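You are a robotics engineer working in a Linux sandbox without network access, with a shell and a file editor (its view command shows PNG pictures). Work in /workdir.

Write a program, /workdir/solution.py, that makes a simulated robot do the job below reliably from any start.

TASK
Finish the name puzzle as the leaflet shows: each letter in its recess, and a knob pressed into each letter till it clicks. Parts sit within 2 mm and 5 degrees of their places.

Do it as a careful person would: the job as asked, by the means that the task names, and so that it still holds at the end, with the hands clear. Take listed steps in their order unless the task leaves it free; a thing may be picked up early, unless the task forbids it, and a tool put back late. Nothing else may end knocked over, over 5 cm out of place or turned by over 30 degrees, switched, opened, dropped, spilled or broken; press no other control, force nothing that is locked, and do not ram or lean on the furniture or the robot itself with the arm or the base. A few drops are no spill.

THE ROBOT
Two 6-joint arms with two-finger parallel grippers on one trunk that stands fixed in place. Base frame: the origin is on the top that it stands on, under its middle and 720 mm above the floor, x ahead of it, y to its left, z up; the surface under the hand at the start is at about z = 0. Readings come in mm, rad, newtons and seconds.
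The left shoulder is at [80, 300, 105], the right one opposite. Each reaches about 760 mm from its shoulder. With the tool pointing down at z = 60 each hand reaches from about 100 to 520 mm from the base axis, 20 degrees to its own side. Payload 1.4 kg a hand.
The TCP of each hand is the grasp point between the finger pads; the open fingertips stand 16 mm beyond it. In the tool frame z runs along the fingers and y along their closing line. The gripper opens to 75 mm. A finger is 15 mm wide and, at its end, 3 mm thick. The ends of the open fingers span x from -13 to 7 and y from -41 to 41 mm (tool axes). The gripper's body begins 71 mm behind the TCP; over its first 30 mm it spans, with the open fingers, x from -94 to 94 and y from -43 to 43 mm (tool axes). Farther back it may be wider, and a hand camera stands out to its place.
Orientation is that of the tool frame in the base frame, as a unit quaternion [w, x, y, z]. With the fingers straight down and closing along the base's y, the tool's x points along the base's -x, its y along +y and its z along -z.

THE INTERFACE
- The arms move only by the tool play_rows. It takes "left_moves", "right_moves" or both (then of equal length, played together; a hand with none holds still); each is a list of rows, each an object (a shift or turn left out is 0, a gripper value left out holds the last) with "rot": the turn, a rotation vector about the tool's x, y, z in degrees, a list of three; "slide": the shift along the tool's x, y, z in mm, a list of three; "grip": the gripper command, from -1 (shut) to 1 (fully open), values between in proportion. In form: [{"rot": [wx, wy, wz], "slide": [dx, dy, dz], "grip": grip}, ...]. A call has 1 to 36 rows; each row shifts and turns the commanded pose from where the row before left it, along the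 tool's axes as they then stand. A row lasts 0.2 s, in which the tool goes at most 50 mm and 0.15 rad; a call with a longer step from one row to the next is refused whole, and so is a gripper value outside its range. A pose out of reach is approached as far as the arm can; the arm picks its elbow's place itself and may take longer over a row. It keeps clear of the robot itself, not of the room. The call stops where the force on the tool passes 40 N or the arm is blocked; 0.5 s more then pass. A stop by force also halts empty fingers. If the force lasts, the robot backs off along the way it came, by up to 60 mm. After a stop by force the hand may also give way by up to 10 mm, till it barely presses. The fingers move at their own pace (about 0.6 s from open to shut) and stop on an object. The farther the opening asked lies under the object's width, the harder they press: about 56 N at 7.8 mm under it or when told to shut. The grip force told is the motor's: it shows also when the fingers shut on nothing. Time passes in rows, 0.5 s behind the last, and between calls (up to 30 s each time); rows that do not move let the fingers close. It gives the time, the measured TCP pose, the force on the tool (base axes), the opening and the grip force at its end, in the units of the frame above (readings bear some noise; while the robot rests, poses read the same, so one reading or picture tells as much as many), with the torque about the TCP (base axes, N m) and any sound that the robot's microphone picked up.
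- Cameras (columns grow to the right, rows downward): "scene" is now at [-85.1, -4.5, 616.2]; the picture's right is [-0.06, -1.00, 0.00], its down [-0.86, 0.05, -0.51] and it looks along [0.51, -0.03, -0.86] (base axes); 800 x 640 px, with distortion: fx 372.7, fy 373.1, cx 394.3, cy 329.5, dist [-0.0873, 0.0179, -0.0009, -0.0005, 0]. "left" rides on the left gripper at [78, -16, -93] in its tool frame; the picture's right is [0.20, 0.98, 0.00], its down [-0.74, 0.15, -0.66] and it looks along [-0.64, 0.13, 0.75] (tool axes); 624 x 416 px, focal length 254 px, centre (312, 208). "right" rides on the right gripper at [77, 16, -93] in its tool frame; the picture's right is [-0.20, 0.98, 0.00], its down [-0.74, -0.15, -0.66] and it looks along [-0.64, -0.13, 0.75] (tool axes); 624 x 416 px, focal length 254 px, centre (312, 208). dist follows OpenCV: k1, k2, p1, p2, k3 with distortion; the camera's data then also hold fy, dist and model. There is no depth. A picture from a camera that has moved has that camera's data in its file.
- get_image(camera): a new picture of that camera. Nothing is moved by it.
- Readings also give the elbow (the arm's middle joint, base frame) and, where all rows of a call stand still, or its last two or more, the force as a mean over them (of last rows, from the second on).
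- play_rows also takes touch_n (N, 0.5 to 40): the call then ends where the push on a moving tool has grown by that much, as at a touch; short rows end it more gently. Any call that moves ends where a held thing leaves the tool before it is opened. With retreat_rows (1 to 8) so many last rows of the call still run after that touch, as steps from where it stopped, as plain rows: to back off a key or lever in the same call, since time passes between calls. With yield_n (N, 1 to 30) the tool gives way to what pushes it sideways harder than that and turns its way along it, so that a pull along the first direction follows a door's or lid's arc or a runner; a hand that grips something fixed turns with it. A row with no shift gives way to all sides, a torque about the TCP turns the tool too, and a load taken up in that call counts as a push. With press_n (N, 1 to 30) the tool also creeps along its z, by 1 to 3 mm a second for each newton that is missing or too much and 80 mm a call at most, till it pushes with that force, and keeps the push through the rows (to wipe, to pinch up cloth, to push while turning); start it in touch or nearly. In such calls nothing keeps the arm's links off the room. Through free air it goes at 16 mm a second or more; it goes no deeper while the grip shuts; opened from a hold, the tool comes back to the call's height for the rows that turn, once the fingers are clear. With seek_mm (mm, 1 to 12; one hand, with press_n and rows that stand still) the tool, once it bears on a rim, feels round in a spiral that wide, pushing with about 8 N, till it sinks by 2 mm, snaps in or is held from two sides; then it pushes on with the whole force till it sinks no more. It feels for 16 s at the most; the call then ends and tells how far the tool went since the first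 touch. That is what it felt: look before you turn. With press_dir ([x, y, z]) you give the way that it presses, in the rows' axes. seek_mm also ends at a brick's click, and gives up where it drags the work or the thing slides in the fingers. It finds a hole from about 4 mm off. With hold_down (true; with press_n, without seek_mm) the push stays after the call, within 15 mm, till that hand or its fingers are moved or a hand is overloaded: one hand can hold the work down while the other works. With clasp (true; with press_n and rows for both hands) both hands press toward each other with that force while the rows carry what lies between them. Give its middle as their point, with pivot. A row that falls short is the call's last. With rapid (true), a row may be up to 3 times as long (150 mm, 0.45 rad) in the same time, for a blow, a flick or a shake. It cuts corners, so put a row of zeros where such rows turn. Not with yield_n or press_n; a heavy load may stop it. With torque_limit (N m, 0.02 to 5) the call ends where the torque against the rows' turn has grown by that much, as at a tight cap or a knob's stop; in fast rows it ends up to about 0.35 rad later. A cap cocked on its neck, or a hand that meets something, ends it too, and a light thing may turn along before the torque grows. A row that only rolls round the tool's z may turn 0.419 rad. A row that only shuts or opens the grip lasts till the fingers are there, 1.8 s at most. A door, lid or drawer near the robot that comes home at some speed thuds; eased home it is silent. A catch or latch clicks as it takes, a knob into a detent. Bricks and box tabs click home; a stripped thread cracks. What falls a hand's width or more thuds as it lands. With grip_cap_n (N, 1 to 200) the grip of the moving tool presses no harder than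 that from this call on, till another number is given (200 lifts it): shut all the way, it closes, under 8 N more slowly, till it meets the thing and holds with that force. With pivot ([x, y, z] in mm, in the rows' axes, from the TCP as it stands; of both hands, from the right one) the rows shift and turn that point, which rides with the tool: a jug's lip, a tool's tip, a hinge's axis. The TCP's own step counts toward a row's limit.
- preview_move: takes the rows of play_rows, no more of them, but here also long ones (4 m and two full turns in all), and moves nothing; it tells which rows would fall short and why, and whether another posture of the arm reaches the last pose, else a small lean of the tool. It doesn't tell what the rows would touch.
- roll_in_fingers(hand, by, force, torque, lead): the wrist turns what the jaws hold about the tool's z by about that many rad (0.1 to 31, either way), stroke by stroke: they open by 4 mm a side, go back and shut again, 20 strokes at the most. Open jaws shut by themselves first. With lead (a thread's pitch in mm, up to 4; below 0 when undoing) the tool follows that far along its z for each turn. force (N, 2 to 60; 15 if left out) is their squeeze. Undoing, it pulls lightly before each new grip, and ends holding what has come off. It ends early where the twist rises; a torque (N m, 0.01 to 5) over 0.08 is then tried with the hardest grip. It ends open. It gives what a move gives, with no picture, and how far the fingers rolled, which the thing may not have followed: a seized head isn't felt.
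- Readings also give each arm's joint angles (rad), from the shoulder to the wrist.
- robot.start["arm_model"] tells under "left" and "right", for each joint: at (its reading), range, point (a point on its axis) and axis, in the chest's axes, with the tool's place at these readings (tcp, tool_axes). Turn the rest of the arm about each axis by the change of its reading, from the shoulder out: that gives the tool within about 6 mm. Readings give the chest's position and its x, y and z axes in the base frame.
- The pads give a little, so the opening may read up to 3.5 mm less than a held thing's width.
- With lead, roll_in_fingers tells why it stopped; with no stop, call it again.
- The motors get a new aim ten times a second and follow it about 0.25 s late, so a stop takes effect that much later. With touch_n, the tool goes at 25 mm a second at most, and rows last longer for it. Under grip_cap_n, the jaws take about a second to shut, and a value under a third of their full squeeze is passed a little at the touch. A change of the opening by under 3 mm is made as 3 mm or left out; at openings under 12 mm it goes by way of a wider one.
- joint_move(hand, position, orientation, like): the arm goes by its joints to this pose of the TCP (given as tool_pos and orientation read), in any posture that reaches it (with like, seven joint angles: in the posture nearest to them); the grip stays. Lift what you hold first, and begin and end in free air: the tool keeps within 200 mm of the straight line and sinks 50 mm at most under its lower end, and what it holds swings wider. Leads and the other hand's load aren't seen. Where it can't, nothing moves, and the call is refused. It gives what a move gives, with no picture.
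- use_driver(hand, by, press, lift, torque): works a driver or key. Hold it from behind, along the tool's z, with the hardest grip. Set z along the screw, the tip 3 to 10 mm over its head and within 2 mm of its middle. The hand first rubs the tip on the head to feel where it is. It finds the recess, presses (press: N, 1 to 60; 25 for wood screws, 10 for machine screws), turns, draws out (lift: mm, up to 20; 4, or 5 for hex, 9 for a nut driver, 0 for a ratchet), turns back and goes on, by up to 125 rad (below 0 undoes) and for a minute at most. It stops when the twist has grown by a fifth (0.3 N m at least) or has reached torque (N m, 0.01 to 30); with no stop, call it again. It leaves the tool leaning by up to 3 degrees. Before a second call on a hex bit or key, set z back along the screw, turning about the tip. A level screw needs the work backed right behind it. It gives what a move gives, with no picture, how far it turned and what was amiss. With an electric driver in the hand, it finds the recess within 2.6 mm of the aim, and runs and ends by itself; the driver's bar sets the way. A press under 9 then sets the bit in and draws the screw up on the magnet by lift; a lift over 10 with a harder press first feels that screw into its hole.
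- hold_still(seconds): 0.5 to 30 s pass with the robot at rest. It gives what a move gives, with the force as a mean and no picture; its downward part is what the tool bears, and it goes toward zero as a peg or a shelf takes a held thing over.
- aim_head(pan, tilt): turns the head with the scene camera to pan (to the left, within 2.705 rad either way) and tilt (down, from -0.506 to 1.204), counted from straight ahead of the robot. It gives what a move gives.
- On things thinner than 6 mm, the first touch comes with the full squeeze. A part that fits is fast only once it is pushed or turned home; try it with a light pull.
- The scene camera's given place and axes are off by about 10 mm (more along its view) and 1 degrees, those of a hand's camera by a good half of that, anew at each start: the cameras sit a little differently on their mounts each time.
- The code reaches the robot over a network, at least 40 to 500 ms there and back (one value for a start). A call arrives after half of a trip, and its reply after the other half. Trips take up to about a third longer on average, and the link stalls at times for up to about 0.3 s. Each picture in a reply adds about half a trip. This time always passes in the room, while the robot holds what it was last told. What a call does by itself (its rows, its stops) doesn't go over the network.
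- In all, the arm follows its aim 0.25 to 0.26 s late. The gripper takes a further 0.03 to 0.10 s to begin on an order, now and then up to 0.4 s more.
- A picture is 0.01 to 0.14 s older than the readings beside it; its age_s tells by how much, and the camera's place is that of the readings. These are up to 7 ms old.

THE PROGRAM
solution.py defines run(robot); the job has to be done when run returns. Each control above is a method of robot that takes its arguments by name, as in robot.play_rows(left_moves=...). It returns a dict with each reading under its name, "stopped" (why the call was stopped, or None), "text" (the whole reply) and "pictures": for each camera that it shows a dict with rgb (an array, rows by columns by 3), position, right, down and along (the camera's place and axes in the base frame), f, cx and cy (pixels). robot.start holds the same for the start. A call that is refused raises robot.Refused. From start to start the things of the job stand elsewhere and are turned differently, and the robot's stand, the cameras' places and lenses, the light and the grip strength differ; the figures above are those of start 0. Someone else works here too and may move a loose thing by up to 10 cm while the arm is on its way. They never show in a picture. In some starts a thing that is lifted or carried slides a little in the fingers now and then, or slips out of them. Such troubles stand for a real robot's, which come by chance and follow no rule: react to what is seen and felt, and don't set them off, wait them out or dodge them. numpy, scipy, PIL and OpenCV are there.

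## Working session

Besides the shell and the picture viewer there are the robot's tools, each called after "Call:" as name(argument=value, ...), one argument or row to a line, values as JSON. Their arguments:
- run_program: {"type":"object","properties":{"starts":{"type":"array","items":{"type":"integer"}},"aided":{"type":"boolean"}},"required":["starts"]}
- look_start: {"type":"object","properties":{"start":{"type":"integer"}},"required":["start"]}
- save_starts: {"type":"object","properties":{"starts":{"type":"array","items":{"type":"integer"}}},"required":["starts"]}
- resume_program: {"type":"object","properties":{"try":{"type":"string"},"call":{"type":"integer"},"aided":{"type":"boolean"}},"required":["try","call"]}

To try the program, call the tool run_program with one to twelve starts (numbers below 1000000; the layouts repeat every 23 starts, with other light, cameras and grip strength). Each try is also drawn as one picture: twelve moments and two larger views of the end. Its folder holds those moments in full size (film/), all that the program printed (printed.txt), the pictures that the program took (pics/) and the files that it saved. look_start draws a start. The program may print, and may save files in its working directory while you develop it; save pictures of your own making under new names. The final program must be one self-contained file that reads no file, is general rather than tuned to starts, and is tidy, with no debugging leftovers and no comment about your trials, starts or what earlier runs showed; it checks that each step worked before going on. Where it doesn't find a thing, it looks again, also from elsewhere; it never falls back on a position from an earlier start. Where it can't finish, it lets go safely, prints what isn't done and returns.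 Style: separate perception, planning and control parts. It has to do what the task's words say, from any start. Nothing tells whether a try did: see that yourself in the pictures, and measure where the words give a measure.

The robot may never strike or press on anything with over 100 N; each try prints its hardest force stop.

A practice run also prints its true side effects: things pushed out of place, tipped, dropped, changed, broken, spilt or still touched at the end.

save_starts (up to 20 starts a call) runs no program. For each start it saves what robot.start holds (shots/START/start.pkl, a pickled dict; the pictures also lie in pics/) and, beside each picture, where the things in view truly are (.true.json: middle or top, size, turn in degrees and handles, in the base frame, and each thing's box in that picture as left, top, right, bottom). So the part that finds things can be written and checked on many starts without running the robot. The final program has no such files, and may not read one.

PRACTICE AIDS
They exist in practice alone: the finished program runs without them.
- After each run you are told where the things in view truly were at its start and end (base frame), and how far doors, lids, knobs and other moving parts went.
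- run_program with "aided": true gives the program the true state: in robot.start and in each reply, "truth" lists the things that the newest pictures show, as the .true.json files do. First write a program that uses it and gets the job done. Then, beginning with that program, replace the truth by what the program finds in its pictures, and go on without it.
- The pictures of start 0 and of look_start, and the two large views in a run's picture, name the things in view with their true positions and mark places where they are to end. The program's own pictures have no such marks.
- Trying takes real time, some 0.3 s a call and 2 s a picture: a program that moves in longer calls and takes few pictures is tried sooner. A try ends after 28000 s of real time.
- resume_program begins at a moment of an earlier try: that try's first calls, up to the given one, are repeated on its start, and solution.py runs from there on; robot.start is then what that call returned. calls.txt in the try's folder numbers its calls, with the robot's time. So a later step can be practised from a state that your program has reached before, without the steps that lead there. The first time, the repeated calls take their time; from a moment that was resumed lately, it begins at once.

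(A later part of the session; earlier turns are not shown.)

```bash
cd /workdir; cat dev/src/45_knobs.py dev/src/55_moves.py | head -c 29000
```

```text
# ======================================================================================
# Perception: knobs
# ======================================================================================


def knob_surface():
    """Rows (z, radius, slant of the normal) along a knob's profile, its rims included."""
    steps = np.diff(KNOB_PROFILE, axis=0)
    slants = np.arctan2(-steps[:, 1], steps[:, 0])
    rows = [(*(corner + share * step), slant) for corner, step, slant in zip(KNOB_PROFILE, steps, slants)
            for share in np.arange(0.2, length(step), 0.4) / length(step)]
    rims = zip(KNOB_PROFILE, np.r_[-np.pi / 2, slants], np.r_[slants, np.pi / 2])
    return np.array(rows + [(*corner, slant) for corner, first, last in rims for slant in np.arange(first, last, 0.02)])


KNOB_SURFACE = knob_surface()


def knob_outline(eye):
    """Points, directions and normals of a knob's outline for an eye in its frame."""
    z, radius, slant = np.tile(KNOB_SURFACE, (2, 1)).T
    cosine = (radius - np.tan(slant) * (eye[2] - z)) / max(length(eye[:2]), 6.0)
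    around = np.arctan2(eye[1], eye[0]) + np.repeat([-1, 1], len(z) // 2) * np.arccos(np.clip(cosine, -1, 1))
    outward = np.c_[np.cos(around), np.sin(around)]
    points = at_height(outward * radius[:, None], z)[np.abs(cosine) < 1]
    normals = at_height(outward * np.cos(slant)[:, None], np.sin(slant))[np.abs(cosine) < 1]
    spaced = np.unique(np.round(points / 1.3) @ [1, 100, 10000], return_index=True)[1]
    points, normals = points[spaced], normals[spaced]
    sights = unit(eye - points)
    ray = (points + 0.4 * normals)[:, None] + np.arange(-24, 25, 1.5)[:, None] * sights[:, None]
    free = np.all(length(ray[..., :2]) > np.interp(ray[..., 2], *KNOB_PROFILE.T, left=0, right=0), axis=1)
    return points[free], np.cross(normals, sights)[free], normals[free]


def opponents(image):
    """A picture's brightness, and how much each pixel is warm and is green."""
    return np.log(image + 25) @ np.array([(1 / 3, 1.5, -0.75), (1 / 3, 0, 1.5), (1 / 3, -1.5, -0.75)], np.float32)


def edge_field(image, floor):
    """The directions of edges, doubled, as vectors whose length is near 1 on a clear edge."""
    down, right = np.gradient(image, axis=(0, 1))
    energy = (down ** 2 + right ** 2).sum(2)
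    doubled = np.dstack([(right ** 2 - down ** 2).sum(2), (2 * right * down).sum(2)])
    return (doubled / (0.6 * energy + 0.4 * blurred(energy, 2) + floor ** 2)[..., None]).astype(np.float32)


def sharp_edges(view):
    """The field of sharp edges, less the even grain of the wood."""
    channels = opponents(view.rgb)
    field = edge_field(blurred(channels, 0.8) - blurred(channels, 3), 0.02) * (view.hidden == 0)[..., None]
    return field - blurred(field, 8)


def doubled(normals):
    return np.c_[normals[:, 0] ** 2 - normals[:, 1] ** 2, 2 * normals.prod(1)]


def match_knob(view, field, poses, radius):
    """The best score of some knob poses, each slid within a radius, with that pose and its slide in pixels."""
    middle = carry(poses[0], KNOB_MIDDLE)
    reach, half = (int(size * view.scale(middle)) + 1 for size in (radius, 26))
    centre = np.round(view.pixels(middle)).astype(int)
    patch = cv2.warpAffine(field, np.c_[np.eye(2), reach + half - centre], (2 * (reach + half) + 1,) * 2)
    matches = []
    for pose in poses:
        pixels, normals = view.edge_normals(pose, *knob_outline(carry(invert(pose), view.eye)))
        columns, rows = np.clip(np.round(pixels).astype(int) - centre + half, 0, 2 * half).T
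        template = np.zeros((2 * half + 1, 2 * half + 1, 2), np.float32)
        np.add.at(template, (rows, columns), doubled(normals))
        _, total, _, corner = cv2.minMaxLoc(cv2.matchTemplate(patch, template, cv2.TM_CCORR))
        matches.append((total - 0.22 * len(pixels), total / len(pixels), pose, np.array(corner) - reach))
    return max(matches, key=lambda match: match[0])[1:]


def fit_knob(view, pose, reaches, prior, expected=None):
    """Fit a knob to the edges around it."""
    def measure(pose, reach):
        points, along, outward = knob_outline(carry(invert(pose), view.eye))
        keep = view.sees(carry(pose, points))
        pixels, normals = view.edge_normals(pose, points[keep], along[keep], outward[keep])
        across = slopes(view.smooth, pixels, normals, reach)
        offsets, peaks = strongest(np.hypot(length(across), 2 * (across[..., 0] - across[..., 2])))
        return Edges(points[keep], normals, offsets, peaks > 4, np.ones(keep.sum()))
    return fit_pose(view, pose, measure, reaches, prior, expected)


def knob_agreement(view, field, pose):
    """The points of a knob's outline that are in sight, and how well the picture's edges follow each."""
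    points, along, outward = knob_outline(carry(invert(pose), view.eye))
    pixels, normals = view.edge_normals(pose, points, along, outward)
    agreement = np.max([(lookup(field, pixels + step * normals) * doubled(normals)).sum(1) for step in (-0.6, 0, 0.6)], axis=0)
    return points[view.shows(pixels)], np.minimum(agreement, 1)[view.shows(pixels)]


def knob_likeness(view, field, pose):
    """How clearly a knob shows at a pose: it has edges on all sides and the colour of wood."""
    points, agreement = knob_agreement(view, field, pose)
    sideways = points @ np.cross(Z, carry(invert(pose), view.eye)) > 0
    quarters = 2 * (points[:, 2] > KNOB_MIDDLE[2] - 2) + sideways
    scores = np.sort([agreement[quarters == quarter].sum() / max((quarters == quarter).sum(), 4) for quarter in range(4)])
    red, green, blue = np.percentile(lookup(view.smooth, view.pixels(carry(pose, np.outer(np.arange(-3, 19), Z)))), 30, axis=0)
    wooden = red > 40 and 0.25 < blue / red < 0.93 and 0.2 < (green - blue) / (red - blue) < 0.95
    return (scores.mean() + scores[:2].mean()) / 2 * wooden


def knob_spots(view, workplace, near, radius):
    """Places within a radius where edges of many directions lie close together, the likeliest first."""
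    frame = shift(at_height(near, BOARD_TOP + 4))
    flat, seen = view.flattened(view.smooth, frame, (radius, radius))
    field = edge_field(blurred(opponents(flat), 1.2), 0.02) * cv2.erode(seen.astype(np.uint8), np.ones((5, 5)))[..., None]
    corners = blurred(length(field), 8) - length(blurred(field, 8))
    rows, columns = np.nonzero((corners == cv2.dilate(corners, np.ones((25, 25)))) & (corners > 0.05) & seen)
    spots = place(frame) + at_height(np.c_[columns, rows][np.argsort(-corners[rows, columns])] - radius, 0)
    steep = view.eye[2] - spots[:, 2] > 0.5 * length(view.eye - spots)
    return spots[steep & workplace.in_work_area(spots)]


def settled(view, pose, workplace):
    """A loose knob's pose, moved along the lines of sight till it rests on the floor, where that is even."""
    ends = carry(pose, np.outer([0, KNOB_SHOULDER], Z))
    floors = np.r_[workplace.floor(ends, -2), workplace.floor(ends, 2)]
    if np.ptp(floors) > 0:
        return pose
    head, shoulder = view.on_plane(view.pixels(ends), floors[0] + HEAD_RADIUS - [0, KNOB_SHOULDER * np.sin(KNOB_DROOP)])
    return shift(head) if is_upended(pose) else lying_knob(head, np.arctan2(*(shoulder - head)[1::-1]))


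def find_resting_knob(view, field, spot, workplace):
    """The knob that lies near a spot, or stands on its head there; or None."""
    found = []
    lying = lying_knob(HEAD_RADIUS * Z, np.arange(0, 360, 12) * DEG), trust((3, 5, 5), (0.3, 0.15, 0.01)), 0.39
    upended = shift([HEAD_RADIUS * Z]), trust((5, 5, 2), 0.01), 0.63
    for poses, prior, least in (lying, upended):
        middles = carry(poses, KNOB_MIDDLE)
        middle = view.on_plane(view.pixels(spot), workplace.floor(spot) + middles[0, 2])
        score, pose, slide = match_knob(view, field, shift(middle - middles) @ poses, 17)
        if score > 0.3:
            ends = view.on_plane(view.pixels(middle) + np.array([0 * slide, slide]), middle[2])
            fit = fit_knob(view, shift(ends[1] - ends[0]) @ pose, (3, 2, 2), prior)
            if (clarity := knob_likeness(view, field, fit.pose)) > least:
                found.append(Knob(settled(view, fit.pose, workplace), clarity))
    return max(found, key=lambda knob: knob.clarity, default=None)


def find_standing_knob(view, field, mouth):
    """The knob that stands in a hole; its clarity is low if there is none."""
    pose = standing_knob(mouth)
    if not view.sees(carry(pose, Knob.shell)).all():
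        return Knob(pose, 0.0)
    slide = match_knob(view, field, pose[None], 5)[2]
    ends = view.on_plane(view.pixels(place(pose)) + np.array([0 * slide, slide]), pose[2, 3])
    fit = fit_knob(view, shift(ends[1] - ends[0]) @ pose, (2, 2), trust((3, 3, 0.7), 0.01))
    return Knob(fit.pose, knob_likeness(view, field, fit.pose))


def find_knobs(view, workplace, near, radius, on_base=False):
    """The loose knobs that stand in the stands, or rest within a radius of a place."""
    field = sharp_edges(view)
    standing = [find_standing_knob(view, field, mouth) for mouth in workplace.stands]
    if any(knob.clarity for knob in standing): trace("   stands", np.array([knob.clarity for knob in standing]))  #DEV
    kept = [knob for knob in standing if knob.clarity > 0.5]
    for knob in kept:
        view.hide_part(knob)
    view.hide_things(workplace, base_too=not on_base)
    field = sharp_edges(view)
    spots = knob_spots(view, workplace, near, radius)[:40 if on_base else 16]
    found = [find_resting_knob(view, field, spot, workplace) for spot in spots]
    for knob in sorted(filter(None, found), key=lambda knob: -knob.clarity):
        if all(length(knob.middle - other.middle) > 14 for other in kept):
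            kept.append(knob)
    return kept


def find_knob_again(view, expected):
    """The pose of a knob that is still within some mm of where it was, at the same height; or None."""
    field = sharp_edges(view)
    slide = match_knob(view, field, expected[None], 5)[2]
    ends = view.on_plane(view.pixels(place(expected)) + np.array([0 * slide, slide]), expected[2, 3])
    prior = trust_moved(trust((3, 3, 0.3), (0.03, 0.03, 0.1)), shift(-place(expected)) @ expected) + trust(100, (1, 1, 0.01))
    fit = fit_knob(view, shift(ends[1] - ends[0]) @ expected, (3, 2, 2), prior)
    agreement = knob_agreement(view, field, fit.pose)[1]
    trace("      again", agreement.mean(), len(agreement), fit.support)  #DEV
    return fit.pose if len(agreement) >= 20 and agreement.mean() > 0.36 else None


def find_held_knob(view, tool, expected):
    """The pose in the tool's frame of a knob between the fingers; or None.  A swing off the expected has to show clearly."""
    field, head = sharp_edges(view), shift(place(expected) * [1, 0, 1])
    found = []
    for swings, radius in ((np.array([swing_of(expected)]), 1.5), (np.arange(-12, 113, 4) * DEG, 4), (np.arange(-96, -12, 8) * DEG, 3)):
        _, pose, slide = match_knob(view, field, tool @ head @ turn(Y, swings), radius)
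        swing = swing_of(invert(tool) @ pose)
        slid = shift(view.pose[:3, :2] @ slide / view.scale(place(pose))) @ pose
        prior = trust_moved(trust((1.8, 0.7, 0.8), 1), turn(Y, swing)) + trust(100, (0.08, 0.2, 0.01))
        fit = fit_knob(view, slid, (2, 2, 2), prior, pose)
        agreement = knob_agreement(view, field, fit.pose)[1]
        trace("      held", agreement.mean(), len(agreement), fit.support, place(invert(tool) @ fit.pose), swing_of(invert(tool) @ fit.pose) / DEG)  #DEV
        surprise = min(abs(swing - swing_of(expected)) / (3 * DEG), 7)
        found.append(((agreement - 0.3).sum() - surprise, agreement.mean(), invert(tool) @ fit.pose))
    _, clearness, held = max(found, key=lambda option: option[0])
    return held if clearness > 0.35 else None


# ======================================================================================
# Planning: grasps, and moves from one place to another
# ======================================================================================

# Where a letter can be pinched: middle, direction of the closing line in degrees, width, and a cost.
PINCHES = {
    "H": [(0, 0, 0, 46, 0), (0, 16, 0, 46, 0.5), (0, -16, 0, 46, 0.5), (15.5, 0, 90, 56, 0.7), (-15.5, 0, 90, 56, 0.7)],
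    "A": [(-2.2, -20.8, 16.9, 49.8, 0.6), (2.2, -20.8, -16.9, 49.8, 0.6), (9.8, 0, 90, 56, 0.6), (-9.8, 0, 90, 56, 0.6)],
    "Z": [(0, 0, 90, 56, 0), (12, 0, 90, 56, 0.5), (-12, 0, 90, 56, 0.5), (0, 21, 0, 44, 0.9), (0, -21, 0, 44, 0.9)],
    "E": [(-2, 0, 90, 56, 0), (11, 0, 90, 56, 0.6), (-13, 0, 90, 56, 0.5), (0, 21.4, 0, 42, 0.9), (0, -21.4, 0, 42, 0.9)],
    "L": [(-12, 0, 0, 16, 0.3), (-12, 16, 0, 16, 1.0), (-12, 0, 90, 56, 0.2), (0, -20.4, 0, 40, 0.6),
          (10, -20.4, 90, 15.2, 1.1)]}
PINCH_DEPTH = 7.5
HOVER = 30.0


@dataclass(eq=False)
class Grasp:
    """A tool pose in a part's frame; the fingers come and go with a gap on each side."""
    tool: np.ndarray
    width: float
    gap: float
    cost: float
    exact: bool = True  # false where it will only do for laying the part down again


@dataclass
class Move:
    """One arm takes a part and brings it to its final place, or to one for a new grasp."""
    arm: object
    grasp: Grasp
    goal: np.ndarray  # a letter's pose at the end
    final: bool
    cost: float


def letter_grasps(name):
    grasps = []
    for (x, y, direction, width, cost), flip, skew, tilt in itertools.product(
            PINCHES[name], (0, 180), (0, -12, 12), np.arange(-48, 37, 6) * DEG):
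        tips = shift([x, y, LETTER_THICKNESS - PINCH_DEPTH + 6 * abs(np.sin(tilt))])
        tool = tips @ turn(Z, (direction + flip + skew - 90) * DEG) @ FINGERS_DOWN @ turn(Y, tilt) @ shift([-1.2, 0, -FINGER_END])
        grasps += [Grasp(tool, width, gap + 2 * bool(skew), cost + 5 * (tilt - 0.2) ** 2 + 1.5 * bool(skew) + extra,
                         exact=not skew and tilt > -15 * DEG) for gap, extra in ((7.5, 0), (4.0, 0.6))]
    return grasps


def posture_costs(chain, tools, openings, obstacles, rise):
    """How awkward tool poses are, when they are reached from a height above; inf where impossible."""
    joints = chain.joints_for(np.array([tools, raised(tools, rise / 2), raised(tools, rise)]))
    slack = chain.joint_room(joints).min(axis=0)
    costs = np.full(len(tools), np.inf)
    for opening in np.unique(openings):
        chosen = (slack > 0.04) & (openings == opening)
        if chosen.any():
            arm_room = obstacles.room_of_arm(chain, joints[:, chosen], opening).min(axis=0)
            finger_room = obstacles.room(tools[chosen], finger_balls(opening))
            cost = np.exp(-slack[chosen] / 0.12) + 3 * np.exp(-arm_room / 8) + 2 * np.exp(-finger_room / 2)
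            costs[chosen] = np.where((arm_room > 4) & (finger_room > 1), cost, np.inf)
    return costs


def strain(arm, point):
    """The cost of fine work far from an arm's foot, where the arm gives most."""
    return np.maximum(length((point - arm_foot(arm.hand))[..., :2]) - 380, 0) ** 2 / 50 ** 2


def grasp_costs(chain, grasps, pose, obstacles, gap=None, rise=HOVER):
    """The costs of holding a part at a pose with each of some grasps."""
    openings = np.array([grasp.width + 2 * (gap or grasp.gap) for grasp in grasps])
    return posture_costs(chain, pose @ np.array([grasp.tool for grasp in grasps]), openings, obstacles, rise)


def free_spots(obstacles, radius):
    """Places on the board where a part can be laid down, those between the arms first."""
    grid = carry(obstacles.workplace.base, [(u, v, BOARD_TOP - BASE_TOP) for u in np.arange(-380, 381, 20)
                                            for v in np.arange(radius - 136, 30, 10)])
    spots = grid[obstacles.to_things(grid) > radius + 5]
    awkward = np.max([length(spots - arm_foot(hand)) for hand in HANDS], axis=0) - np.minimum(obstacles.to_things(spots), 70)
    chosen = []
    for spot in spots[np.argsort(awkward)]:
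        if len(chosen) < 8 and all(length(spot - other) > 38 for other in chosen):
            chosen.append(spot)
    return chosen


def best_of(grasps, costs, count):
    order = [k for k in np.argsort(costs)[:count] if np.isfinite(costs[k])]
    return [grasps[k] for k in order], costs[order]


def letter_pick_cost(arm, letter, obstacles):
    grasps = letter_grasps(letter.name)
    return (grasp_costs(arm.chain, grasps, letter.pose, obstacles) + [grasp.cost for grasp in grasps]).min()


def plan_letter(letter, arms, obstacles):
    """The possible moves of a letter: into its recess, or to a spot from where that can be done."""
    grasps = letter_grasps(letter.name)
    own = np.array([grasp.cost for grasp in grasps])
    inexact = np.array([0 if grasp.exact else np.inf for grasp in grasps])
    seats = [seat_pose(obstacles.workplace.base, letter.name) @ turn(Z, angle) for angle in (0, np.pi)[:1 + (letter.name in "HZ")]]
    picks = {arm: own + grasp_costs(arm.chain, grasps, letter.pose, obstacles) + strain(arm, letter.middle) / 2 for arm in arms}
    moves, endings = [], []
    for arm, seat in itertools.product(arms, seats):
        setting = own + inexact + grasp_costs(arm.chain, grasps, seat, obstacles, gap=3.0) + strain(arm, place(seat))
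        moves += [Move(arm, grasp, seat, True, cost) for grasp, cost in zip(grasps, picks[arm] + setting)]
        endings.append((arm, *best_of(grasps, setting, 12)))
    if min(move.cost for move in moves) > 5:
        starts = [(arm, *best_of(grasps, picks[arm], 6)) for arm in arms]
        for spot, angle in itertools.product(free_spots(obstacles, 36), np.arange(0, 360, 45) * DEG):
            relay = shift(spot) @ turn(Z, angle)
            onward = min([(costs + grasp_costs(arm.chain, options, relay, obstacles)).min()
                          for arm, options, costs in endings if options], default=np.inf)
            for arm, options, costs in starts:
                if options and np.isfinite(onward):
                    costs = costs + grasp_costs(arm.chain, options, relay, obstacles, gap=3.0) + onward + 3
                    moves += [Move(arm, grasp, relay, False, cost) for grasp, cost in zip(options, costs)]
    return [move for move in moves if np.isfinite(move.cost)]


# A knob is taken by its head.  If it was lying, it is then swung into line with the fingers:
# in a light grip, its tip is pushed against an upright face.
GOOD_SWING = 8 * DEG
SWING_SLACK = 10 * DEG
GOOD_HOLD = shift([0, 0, 11.5]) @ turn(Y, GOOD_SWING)
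AT_FINGERTIPS = shift([1.2, 0, FINGER_END - KNOB_PROFILE[0, 0]])
LOW_HOVER = 20.0


def is_in_line(held):
    return abs(swing_of(held) - GOOD_SWING) < SWING_SLACK


def attitudes(yaws, tilts, leans):
    """Tool attitudes: fingers down, turned, tilted about their closing line and leant along it."""
    yaw, tilt, lean = np.reshape(np.meshgrid(yaws, tilts, leans), (3, -1))
    return turn(Z, yaw) @ FINGERS_DOWN @ turn(X, lean) @ turn(Y, tilt)


def fingertips(opening):
    """The corners of the fingers' ends, in the tool frame."""
    corners = np.array([(x, y, FINGER_END) for x in (-4.8, 7.2) for y in (0, 2.6)])
    return np.vstack([finger_points(corners, side, opening) for side in (-1, 1)])


def knob_grasps(knob, workplace):
    """Ways to take a knob by its head, with the fingers as far down as the floor lets them."""
    head, axis = place(knob.pose), knob.pose[:3, 2]
    if is_upended(knob.pose):
        return []
    if axis[2] < -0.8:
        turns = attitudes(np.arange(0, 360, 15) * DEG, np.arange(-18, 1, 6) * DEG, np.array([0, -15, 15]) * DEG)
    else:
        yaws = np.arctan2(axis[1], axis[0]) + np.add.outer([0, 180], [0, -14, 14]).ravel() * DEG
        turns = attitudes(yaws, np.arange(-40, 25, 8) * DEG, np.array([0, -10, 10, -18, 18, -25, 25, -31, 31]) * DEG)
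    tools = shift(head) @ turns @ shift(-np.outer(1.2 - 8 * turns[:, 2, 0], X) - FINGER_END * Z)

    def depths(opening):
        tips = carry(tools, fingertips(opening))
        return np.minimum((tips[..., 2] - workplace.floor(tips, 1.5)).min(axis=1) / -tools[:, 2, 2], HEAD_RADIUS)
    shut, grasps = depths(2 * HEAD_RADIUS), []
    pegs = np.swapaxes(turns[:, :3, :3], 1, 2) @ axis
    swings = np.arctan2(pegs[:, 0], pegs[:, 2])
    costs = 3 * (1 + turns[:, 2, 2]) + 5 * np.abs(pegs[:, 1]) + 0.25 * np.maximum(5.5 - shut, 0) ** 2 + np.abs(swings - GOOD_SWING)
    exact = (shut > 2.8) & (swings > -15 * DEG)  # swung back further, the head hides the peg
    for gap, extra in ((7.0, 0), (3.5, 0.8)):
        depth = np.minimum(depths(2 * (HEAD_RADIUS + gap)), shut)
        for k in np.flatnonzero((depth > -0.2) & (shut > 2) & (np.abs(pegs[:, 1]) < 0.3)):
            tool = invert(knob.pose) @ tools[k] @ shift(depth[k] * Z)
            grasps.append(Grasp(tool, 2 * HEAD_RADIUS, gap, costs[k] + extra + 0.3 * (shut[k] - depth[k]), exact[k]))
    return grasps


def knob_picks(arm, knob, obstacles, count):
    """An arm's best grasps of a knob, and their costs."""
    grasps = knob_grasps(knob, obstacles.workplace)
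    if not grasps:
        return [], np.zeros(0)
    costs = grasp_costs(arm.chain, grasps, raised(knob.pose, 2.5), obstacles, rise=LOW_HOVER)
    return best_of(grasps, costs + [grasp.cost for grasp in grasps] + strain(arm, knob.middle) / 2, count)


def knob_pick_cost(arm, knob, obstacles):
    return knob_picks(arm, knob, obstacles, 1)[1].min(initial=np.inf)


def upright_faces(workplace):
    """Frames for a knob's tip on the faces of the stops round the base, with x into the face."""
    (end, side), height = STOPS_OUTLINE[2], BOARD_TOP + 1.0 - BASE_TOP
    faces = [(-end, v, 0) for v in (-22, 0, 22)] + [(u, -side, 90) for u in range(-140, 141, 20)]
    return np.array([workplace.base @ turn(Z, half) @ shift([u, v, height]) @ turn(Z, angle * DEG)
                     for u, v, angle in faces for half in (0, np.pi)])


def pivot_path(face, held, lean, shares):
    """Tool poses that swing a held knob about its tip: first from a lean till it is upright, then the tool about its head."""
    excess = swing_of(held) - GOOD_SWING
    leans = np.sign(excess) * np.maximum(min(abs(excess), lean) - abs(excess) * shares, 0)
    tips = shift(np.outer(1.2 * np.abs(np.sin(leans)) - 2.7, X)) @ turn(Z, np.pi * (excess > 0)) @ FINGERS_DOWN
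    return face @ (tips @ turn(Y, leans) @ shift(-KNOB_TIP * Z) @ turn(Y, excess * (shares - 1) - GOOD_SWING) @ shift(-place(held)))


def plan_pivot(arm, held, obstacles):
    """The best way to swing a held knob: its cost, the face, and the lean to begin with; a steep knob slips off least."""
    best, excess = (np.inf, None, None), abs(swing_of(held) - GOOD_SWING)
    faces = upright_faces(obstacles.workplace)
    faces = faces[obstacles.to_things(carry(faces, [(-16, 0, 8), (-28, 0, 8)])).min(axis=1) > 11]
    leans = np.unique(np.clip(np.arange(22, 65, 7) * DEG, excess - 45 * DEG, excess))
    for lean, skew in itertools.product(leans, np.array([0, -25, 25]) * DEG):
        tools = pivot_path((faces @ turn(Z, skew) @ shift(2 * X))[:, None], held, lean, np.array([0, lean / excess, 1])).reshape(-1, 4, 4)
        costs = posture_costs(arm.chain, tools, np.full(len(tools), 16.0), obstacles, 14).reshape(-1, 3).mean(axis=1)
        costs += strain(arm, place(faces)) / 2 + abs(skew) + (lean / (42 * DEG)) ** 3
        if costs.min(initial=np.inf) < best[0]:
            best = (costs.min(), faces[costs.argmin()] @ turn(Z, skew), lean)
    return best


def plan_insertion(arm, held, mouth, obstacles):
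    """The cost of the best tool pose that has a held knob pressed into a hole, and that pose."""
    tools = standing_knob(mouth @ turn(Z, np.arange(0, 360, 10) * DEG)) @ invert(held)
    costs = posture_costs(arm.chain, tools, np.full(len(tools), 26.0), obstacles, HOVER) + strain(arm, place(mouth))
    return costs.min(), tools[costs.argmin()]


def insertion_costs(mouth, arms, obstacles):
    """What it costs each arm to put a well held knob into a hole."""
    return {arm: plan_insertion(arm, GOOD_HOLD, mouth, obstacles)[0] for arm in arms}


def plan_knob(knob, endings, obstacles, count, detour):
    """The best few moves of a knob for each arm: on to its hole or, at the cost of a detour, to a spot for a better grasp."""
    relay, moves = detour + min(endings.values()), []
    for arm, ending in endings.items():
        for grasp, cost in zip(*knob_picks(arm, knob, obstacles, count)):
            held, onward = invert(grasp.tool), ending if grasp.exact else np.inf
            if onward < relay and not is_in_line(held):
                onward += plan_pivot(arm, held, obstacles)[0]
            moves.append(Move(arm, grasp, None, onward < relay, cost + min(onward, relay)))
    return moves


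def onward_costs(held_poses, endings, obstacles):
    """What it costs to take a knob again and put it in, once it is let go at each of some poses on the board."""
    poses = lying_knob(at_height(place(held_poses), BOARD_TOP + HEAD_RADIUS), np.arctan2(held_poses[:, 1, 2], held_poses[:, 0, 2]))
    grasps = [grasp for grasp in knob_grasps(Knob(poses[0]), obstacles.workplace) if grasp.exact and grasp.gap > 5]
    costs = np.full(len(poses), np.inf)
    for grasp, (arm, ending) in itertools.product(sorted(grasps, key=lambda grasp: grasp.cost)[:10], endings.items()):
        openings = np.full(len(poses), grasp.width + 2 * grasp.gap)
        taking = posture_costs(arm.chain, raised(poses, 2.5) @ grasp.tool, openings, obstacles, LOW_HOVER)
        costs = np.minimum(costs, taking + grasp.cost + ending + strain(arm, place(poses)) / 2)
    return costs


def plan_laying(arm, obstacles, endings=None):
    """The tool pose at which a held part lies on the board at a free spot, a knob handy for its hole; or None."""
    spots = free_spots(obstacles, 34)
    if not spots:
        return None
    if isinstance(arm.part, Knob):
        tilt = np.copysign(np.pi / 2 - KNOB_DROOP, swing_of(arm.held)) - swing_of(arm.held)
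    else:
        tilt = -swing_of(arm.held @ FINGERS_DOWN)
    turns = attitudes(np.arange(0, 360, 20) * DEG, [tilt, np.clip(tilt, -25 * DEG, 20 * DEG)], [0])
    shell = carry(arm.held, arm.part.shell)
    lowest = carry(turns, np.vstack([shell, fingertips(arm.opening)]))[..., 2].min(axis=1)
    turns = shift(-at_height(carry(turns, shell.mean(axis=0)), lowest)) @ turns
    tools = (shift(spots)[:, None] @ turns).reshape(-1, 4, 4)
    costs = posture_costs(arm.chain, raised(tools, 3), np.full(len(tools), arm.opening + 10), obstacles, HOVER)
    costs += 8 * np.abs(np.arcsin(tools[:, 2, 0]) + tilt) + np.repeat(0.2 * np.arange(len(spots)), len(turns))
    costs += RANDOM.uniform(0, 0.5, len(tools))
    if endings:
        costs += np.minimum(onward_costs(tools @ arm.held, endings, obstacles), 50)
    return tools[costs.argmin()] if np.isfinite(costs.min()) else None


def plan_push(part, arms, obstacles, pick_cost):
    """For a part that can't be taken as it lies: an arm, and where its shut fingers begin and end a push; or None.

    A knob that stands on its head is pushed high up, which lays it on its side.
    """
    floor, topple = obstacles.workplace.floor, isinstance(part, Knob) and is_upended(part.pose)
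    balls, radii = carry(part.pose, part.balls[:, :3]), part.balls[:, 3]
    centre = np.average(balls, axis=0, weights=radii ** 3)
    turns = attitudes(np.arange(0, 360, 15) * DEG, np.array([15, 0, -15, -30]) * DEG, np.array([0, -20, 20, -32, 32, -42, 42]) * DEG)
    best = (np.inf, None)
    for way in at_height(circle(12), 0):
        in_lane = np.abs((balls - centre) @ np.cross(Z, way)) < radii + 6
        touch = centre - way * (3 + ((centre - balls) @ way + radii)[in_lane].max())
        pose = lying_knob(place(part.pose), np.arctan2(way[1], way[0])) if topple else part.pose
        for distance in (14, 28, 50, 80):
            passing = at_height(balls, part.middle[2]) + np.multiply.outer(np.linspace(0.4, 1, 4) * distance, way)[:, None]
            if (obstacles.to_things(passing) < radii - 2).any() or floor(passing).max() > floor(balls).max():
                break
            pushed = replace(part, pose=shift(distance * way + (floor(centre + distance * way) - floor(centre)) * Z) @ pose)
            onward = min(pick_cost(arm, pushed, obstacles) for arm in arms) + distance / 25 + RANDOM.uniform(0, 0.5)
            if onward >= best[0]:
                continue
            stroke = touch + np.outer([-7, distance / 2, distance], way)
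            tools = shift(stroke[:, None]) @ turns @ shift([-1.2, 0, -FINGER_END])
            tips = carry(tools, fingertips(0))
            tools = shift(np.outer((floor(tips, 1.5) - tips[..., 2]).max(axis=(0, 2)) + 2 + 13 * topple, Z)) @ tools
            for arm in arms:
                costs = posture_costs(arm.chain, tools.reshape(-1, 4, 4), np.zeros(3 * len(turns)), obstacles, LOW_HOVER)
                costs = costs.reshape(3, -1).mean(axis=0) + 3 * (1 + turns[:, 2, 2]) + 2 * np.abs(turns[:, :3, 0] @ way) + onward
                if costs.min() < best[0]:
                    best = (costs.min(), (arm, *tools[[0, 2], costs.argmin()]))
    return best[1]
```

```bash
cd /workdir; cat dev/src/50_planning.py; sed -n 215,310p dev/src/55_moves.py
```

```text
# ======================================================================================
# Planning: free room and paths
# ======================================================================================


RANDOM = np.random.default_rng(0)


class Obstacles:
    """Distances to the things on the table, which are kept as outlines with a height each."""
    CORNER = np.array([-120.0, -820.0])
    SHAPE = (1900, 660)

    def __init__(self, workplace, without=()):
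        self.workplace = workplace
        layers = {}

        def add(outline, top):
            fill(layers.setdefault(top, np.ones(self.SHAPE, np.uint8)), outline - self.CORNER, 0)
        for outline in workplace.clutter:
            add(outline, 28.0)
            add(outline.mean(0) + 0.75 * (outline - outline.mean(0)), 75.0)
        for free, part in itertools.product(layers.values(), workplace.parts):  # cloth gives way where a part is to be taken
            fill(free, part.middle[:2] + 52 * circle(24) - self.CORNER)
        add(workplace.on_table(BASE_OUTLINE), BASE_TOP)
        add(workplace.on_table(STOPS_OUTLINE), STOP_TOP)
        for stand in STAND_PLACES:
            add(workplace.on_table(stand + STAND_OUTLINE), STAND_TOP)
        for part in workplace.parts:
            for outline, _, top in [] if part in without else part.solids():
                add(outline, 3.0 * np.ceil(top / 3 - 0.2))
        add(TRUNK_RADIUS * circle(24), 700.0)
        for hand in HANDS:
            add(arm_foot(hand)[:2] + 44 * circle(24), 160.0)
        self.layers = {top: cv2.distanceTransform(free, cv2.DIST_L2, 5) for top, free in layers.items()}

    def to_things(self, points):
        cells = np.clip(np.nan_to_num(points[..., :2] - self.CORNER + 0.5), 0, np.array(self.SHAPE[::-1]) - 1).astype(int)
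        gaps = []
        for top, distances in self.layers.items():
            beside, above = distances[cells[..., 1], cells[..., 0]], points[..., 2] - top
            gaps.append(np.where(beside > 0, np.hypot(beside, np.maximum(above, 0)), above))
        return np.min(gaps, axis=0)

    def to_floor(self, points):
        return points[..., 2] - np.minimum(self.workplace.floor(points, 2.0), BOARD_TOP)

    def to_shelf(self, points):
        back, z = carry(invert(self.workplace.base), points)[..., 1] - SHELF_FRONT, points[..., 2]
        level = np.maximum(np.maximum(SHELF_UNDERSIDE - z, z - SHELF_TOP), 0)
        leaflet = (z - SHELF_TOP) * np.sin(LEAFLET_LEAN) - back * np.cos(LEAFLET_LEAN)
        return np.minimum(np.hypot(np.maximum(-back, 0), level), np.where(z > SHELF_TOP, leaflet, np.inf))

    def room(self, poses, balls):
        """The least distance of balls that ride on poses to anything."""
        points = carry(poses, balls[:, :3])
        gaps = np.minimum(np.minimum(self.to_things(points), self.to_floor(points)), self.to_shelf(points))
        return (gaps - balls[:, 3]).min(axis=-1)

    def room_of_arm(self, chain, joints, opening):
        """The room of the arm and of the hand, without its fingertips."""
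        _, fore, wrist, tool = chain.links(joints)
        hand_balls = np.vstack([body_balls(chain.hand), *finger_balls(opening).reshape(2, -1, 4)[:, -6:]])
        return np.min([self.room(tool, hand_balls), self.room(wrist, WRIST_BALLS), self.room(fore, FOREARM_BALLS[1:]),
                       chain.own_room(joints, opening)], axis=0)

    def room_of_all(self, chain, joints, opening, load=NO_LOAD):
        """The room of the arm, its fingers, and the balls that cover its load."""
        balls = np.vstack([finger_balls(opening), load])
        return np.minimum(self.room_of_arm(chain, joints, opening), self.room(chain.tool(joints), balls))


def joint_line(start, end, step):
    count = max(1, int(np.ceil(np.abs(end - start).max() / step)))
    return np.linspace(start, end, count + 1)


def joint_distance(start, end):
    return length((end - start) * [1.0, 1.0, 1.0, 0.6, 0.6, 0.35])


def plan_path(start, goal, limits, room, margin):
    """Joint waypoints from start to goal with a margin of room, less only near the ends; or None."""
    at_ends = room(np.array([start, goal]))

    def advance(a, b):
        """The free part of the line from a to b."""
        line = joint_line(a, b, 0.02)
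        allowed = np.minimum(at_ends[0] + 40 * joint_distance(line, start), at_ends[1] + 40 * joint_distance(line, goal))
        blocked = room(line) < np.minimum(margin, allowed - 1.5)
        return line[:max(1, blocked.argmax() - 3)] if blocked.any() else line

    def is_free(a, b):
        return np.array_equal(advance(a, b)[-1], b)

    def grow(tree, target):
        """Add a branch toward a target to a tree, which is a list of paths from its root."""
        path = min(tree, key=lambda path: joint_distance(path[-1], target))
        line = advance(path[-1], target)
        if len(line) > 1:
            tree.append(path + [line[-1]])
            return tree[-1]
        return None

    def shortened(path):
        for _ in range(60):
            if len(path) > 2:
                first, last = np.sort(RANDOM.choice(len(path) - 1, 2, replace=False))
                a, b = (path[k] + RANDOM.uniform() * (path[k + 1] - path[k]) for k in (first, last))
                for trial in ([], [a], [b], [a, b]):
                    trial = [path[first], *trial, path[last + 1]]
                    if len(trial) <= last - first + 2 and all(map(is_free, trial, trial[1:])):
                        path = path[:first] + trial + path[last + 2:]
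                        break
        return path
    if is_free(start, goal):
        return [start, goal]
    trees = [[start]], [[goal]]
    for attempt in range(700):
        spread = RANDOM.uniform(0.05, 0.25 + attempt / 500) * np.array([0.6, 1, 1, 1, 0.7, 0.5])
        target = start + RANDOM.uniform(-0.1, 1.1) * (goal - start) + spread * RANDOM.normal(size=6)
        branch = grow(trees[attempt % 2], np.clip(target, limits[0] + 0.08, limits[1] - 0.08))
        other = branch and grow(trees[1 - attempt % 2], branch[-1])
        if other and np.array_equal(other[-1], branch[-1]):
            path = branch + other[-2::-1]
            return shortened(path[::-1] if attempt % 2 else path)
    return None


# ======================================================================================
# Planning: viewpoints
# ======================================================================================


def viewpoints(arm, aims, distances, obstacles, margin, count):
    """Joints and camera poses from which a hand's camera looks down at one of some points."""
    chain, mount = arm.chain, arm.camera_on_tool
    tools = (turn(Z, RANDOM.uniform(-np.pi, np.pi, count)) @ FINGERS_DOWN
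             @ turn(Y, RANDOM.uniform(-20 * DEG, 35 * DEG, count)) @ turn(X, RANDOM.uniform(-25 * DEG, 25 * DEG, count)))
    cameras = tools @ mount
    sights = cameras[:, :3, :3] @ unit(np.array([0.0, -0.33, 1.0]))
    cameras[:, :3, 3] = aims[RANDOM.integers(len(aims), size=count)] - sights * RANDOM.uniform(*distances, (count, 1))
    joints = chain.joints_for(cameras @ invert(mount))
    keep = (chain.joint_room(joints) > 0.1) & (sights[:, 2] < -0.6)
    joints, cameras = joints[keep], cameras[keep]
    keep = obstacles.room_of_all(chain, joints, FULL_OPENING) > margin
    return joints[keep], cameras[keep]


def coverage(lens, cameras, points, farthest):
    """Which points each camera would see, from near enough and steeply enough."""
    local = carry(invert(cameras), points)
    steep = place(cameras)[:, 2:] - points[:, 2] > 0.6 * length(local)
    return lens.shows(lens.project(local), 25) & (length(local) < farthest) & steep


def calibration_views(arm, obstacles, count):
    """Joints from which a hand sees much of the base, in postures that differ widely."""
    marks = carry(obstacles.workplace.base, [(u, v, 0) for u in np.linspace(-150, 150, 16) for v in (-28, 28)])
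    joints, cameras = viewpoints(arm, marks, (170, 330), obstacles, 32, 4000)
    seen = coverage(arm.lens, cameras, marks, 380).sum(1)
    joints, seen = joints[seen >= 0.7 * seen.max(initial=1)], seen[seen >= 0.7 * seen.max(initial=1)]
    if not len(joints):
        return []
    chosen = [joints[seen.argmax()]]
    while len(chosen) < count:
        chosen.append(joints[np.min([joint_distance(joints, other) for other in chosen], axis=0).argmax()])
    tour = [chosen.pop(0)]
    while chosen:
        tour.append(chosen.pop(int(joint_distance(np.array(chosen), tour[-1]).argmin())))
    return tour


def close_view(arms, part, obstacles, used):
    """The first of some arms that can see a part from near by, and not from a place already used, with its joints; or None."""
    points = part.middle + 1.5 * (carry(part.pose, part.shell) - part.middle)
    for farthest, arm in itertools.product((220, 330), arms):
        joints, cameras = viewpoints(arm, part.middle[None], (140, farthest), obstacles, 16, 2500)
        keep = coverage(arm.lens, cameras, points, farthest + 70).all(axis=1)
        sights = place(cameras) - part.middle
        costs = length(sights) / 100 - 3 * unit(sights)[:, 2] + 0.5 * np.abs(joints[:, 5])
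        costs += sum(3 * np.exp(-length(place(cameras) - eye) / 50) for eye in used)
        if keep.any():
            return arm, joints[keep][costs[keep].argmin()]
    return None


def side_view(arm, obstacles):
    """Joints from which a hand sees the table beside the board, from high over whatever may lie there."""
    cells = carry(obstacles.workplace.base, [(-SIDE[arm.hand] * u, v, -12) for u in range(440, 720, 30) for v in range(-260, 0, 30)])
    joints, cameras = viewpoints(arm, cells, (290, 420), obstacles, 30, 6000)
    return joints[(coverage(arm.lens, cameras, cells, 520).sum(1) * (place(cameras)[:, 2] > 270)).argmax()]


def survey_cells(workplace, margin):
    """Points that cover the board, and the table within a margin of it."""
    (left, near), (right, far) = BOARD_OUTLINE[0] - margin, BOARD_OUTLINE[2] + [margin, 10]
    cells = carry(workplace.base, [(u, v, -6) for u in np.arange(left, right + 1, 20) for v in np.arange(far, near - 1, -20)])
    return cells[np.all([length(cells - arm_foot(hand)) > 85 for hand in HANDS], axis=0) & (length(cells) > 85)]


def survey_views(arms, cells, obstacles):
    """Few views that show all the cells: each is an arm, its joints, and the middle of the cells that it adds."""
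    options, seen = [], []
    for arm in arms:
        joints, cameras = viewpoints(arm, cells, (170, 290), obstacles, 20, 6000)
        options += [(arm, posture) for posture in joints]
        seen.append(coverage(arm.lens, cameras, cells, 310))
    seen, chosen = np.vstack(seen), []
    while seen.sum(1).max(initial=0) > 1:
        best = seen.sum(1).argmax()
        chosen.append((*options[best], cells[seen[best]].mean(axis=0)))
        cells, seen = cells[~seen[best]], seen[:, ~seen[best]]
    return chosen


            best = (costs.min(), faces[costs.argmin()] @ turn(Z, skew), lean)
    return best


def plan_insertion(arm, held, mouth, obstacles):
    """The cost of the best tool pose that has a held knob pressed into a hole, and that pose."""
    tools = standing_knob(mouth @ turn(Z, np.arange(0, 360, 10) * DEG)) @ invert(held)
    costs = posture_costs(arm.chain, tools, np.full(len(tools), 26.0), obstacles, HOVER) + strain(arm, place(mouth))
    return costs.min(), tools[costs.argmin()]


def insertion_costs(mouth, arms, obstacles):
    """What it costs each arm to put a well held knob into a hole."""
    return {arm: plan_insertion(arm, GOOD_HOLD, mouth, obstacles)[0] for arm in arms}


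def plan_knob(knob, endings, obstacles, count, detour):
    """The best few moves of a knob for each arm: on to its hole or, at the cost of a detour, to a spot for a better grasp."""
    relay, moves = detour + min(endings.values()), []
    for arm, ending in endings.items():
        for grasp, cost in zip(*knob_picks(arm, knob, obstacles, count)):
            held, onward = invert(grasp.tool), ending if grasp.exact else np.inf
            if onward < relay and not is_in_line(held):
                onward += plan_pivot(arm, held, obstacles)[0]
            moves.append(Move(arm, grasp, None, onward < relay, cost + min(onward, relay)))
    return moves


def onward_costs(held_poses, endings, obstacles):
    """What it costs to take a knob again and put it in, once it is let go at each of some poses on the board."""
    poses = lying_knob(at_height(place(held_poses), BOARD_TOP + HEAD_RADIUS), np.arctan2(held_poses[:, 1, 2], held_poses[:, 0, 2]))
    grasps = [grasp for grasp in knob_grasps(Knob(poses[0]), obstacles.workplace) if grasp.exact and grasp.gap > 5]
    costs = np.full(len(poses), np.inf)
    for grasp, (arm, ending) in itertools.product(sorted(grasps, key=lambda grasp: grasp.cost)[:10], endings.items()):
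        openings = np.full(len(poses), grasp.width + 2 * grasp.gap)
        taking = posture_costs(arm.chain, raised(poses, 2.5) @ grasp.tool, openings, obstacles, LOW_HOVER)
        costs = np.minimum(costs, taking + grasp.cost + ending + strain(arm, place(poses)) / 2)
    return costs


def plan_laying(arm, obstacles, endings=None):
    """The tool pose at which a held part lies on the board at a free spot, a knob handy for its hole; or None."""
    spots = free_spots(obstacles, 34)
    if not spots:
        return None
    if isinstance(arm.part, Knob):
        tilt = np.copysign(np.pi / 2 - KNOB_DROOP, swing_of(arm.held)) - swing_of(arm.held)
    else:
        tilt = -swing_of(arm.held @ FINGERS_DOWN)
    turns = attitudes(np.arange(0, 360, 20) * DEG, [tilt, np.clip(tilt, -25 * DEG, 20 * DEG)], [0])
    shell = carry(arm.held, arm.part.shell)
    lowest = carry(turns, np.vstack([shell, fingertips(arm.opening)]))[..., 2].min(axis=1)
    turns = shift(-at_height(carry(turns, shell.mean(axis=0)), lowest)) @ turns
    tools = (shift(spots)[:, None] @ turns).reshape(-1, 4, 4)
    costs = posture_costs(arm.chain, raised(tools, 3), np.full(len(tools), arm.opening + 10), obstacles, HOVER)
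    costs += 8 * np.abs(np.arcsin(tools[:, 2, 0]) + tilt) + np.repeat(0.2 * np.arange(len(spots)), len(turns))
    costs += RANDOM.uniform(0, 0.5, len(tools))
    if endings:
        costs += np.minimum(onward_costs(tools @ arm.held, endings, obstacles), 50)
    return tools[costs.argmin()] if np.isfinite(costs.min()) else None


def plan_push(part, arms, obstacles, pick_cost):
    """For a part that can't be taken as it lies: an arm, and where its shut fingers begin and end a push; or None.

    A knob that stands on its head is pushed high up, which lays it on its side.
    """
    floor, topple = obstacles.workplace.floor, isinstance(part, Knob) and is_upended(part.pose)
    balls, radii = carry(part.pose, part.balls[:, :3]), part.balls[:, 3]
    centre = np.average(balls, axis=0, weights=radii ** 3)
    turns = attitudes(np.arange(0, 360, 15) * DEG, np.array([15, 0, -15, -30]) * DEG, np.array([0, -20, 20, -32, 32, -42, 42]) * DEG)
    best = (np.inf, None)
    for way in at_height(circle(12), 0):
        in_lane = np.abs((balls - centre) @ np.cross(Z, way)) < radii + 6
        touch = centre - way * (3 + ((centre - balls) @ way + radii)[in_lane].max())
        pose = lying_knob(place(part.pose), np.arctan2(way[1], way[0])) if topple else part.pose
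        for distance in (14, 28, 50, 80):
            passing = at_height(balls, part.middle[2]) + np.multiply.outer(np.linspace(0.4, 1, 4) * distance, way)[:, None]
            if (obstacles.to_things(passing) < radii - 2).any() or floor(passing).max() > floor(balls).max():
                break
            pushed = replace(part, pose=shift(distance * way + (floor(centre + distance * way) - floor(centre)) * Z) @ pose)
            onward = min(pick_cost(arm, pushed, obstacles) for arm in arms) + distance / 25 + RANDOM.uniform(0, 0.5)
            if onward >= best[0]:
                continue
            stroke = touch + np.outer([-7, distance / 2, distance], way)
            tools = shift(stroke[:, None]) @ turns @ shift([-1.2, 0, -FINGER_END])
            tips = carry(tools, fingertips(0))
            tools = shift(np.outer((floor(tips, 1.5) - tips[..., 2]).max(axis=(0, 2)) + 2 + 13 * topple, Z)) @ tools
            for arm in arms:
                costs = posture_costs(arm.chain, tools.reshape(-1, 4, 4), np.zeros(3 * len(turns)), obstacles, LOW_HOVER)
                costs = costs.reshape(3, -1).mean(axis=0) + 3 * (1 + turns[:, 2, 2]) + 2 * np.abs(turns[:, :3, 0] @ way) + onward
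                if costs.min() < best[0]:
                    best = (costs.min(), (arm, *tools[[0, 2], costs.argmin()]))
    return best[1]
```

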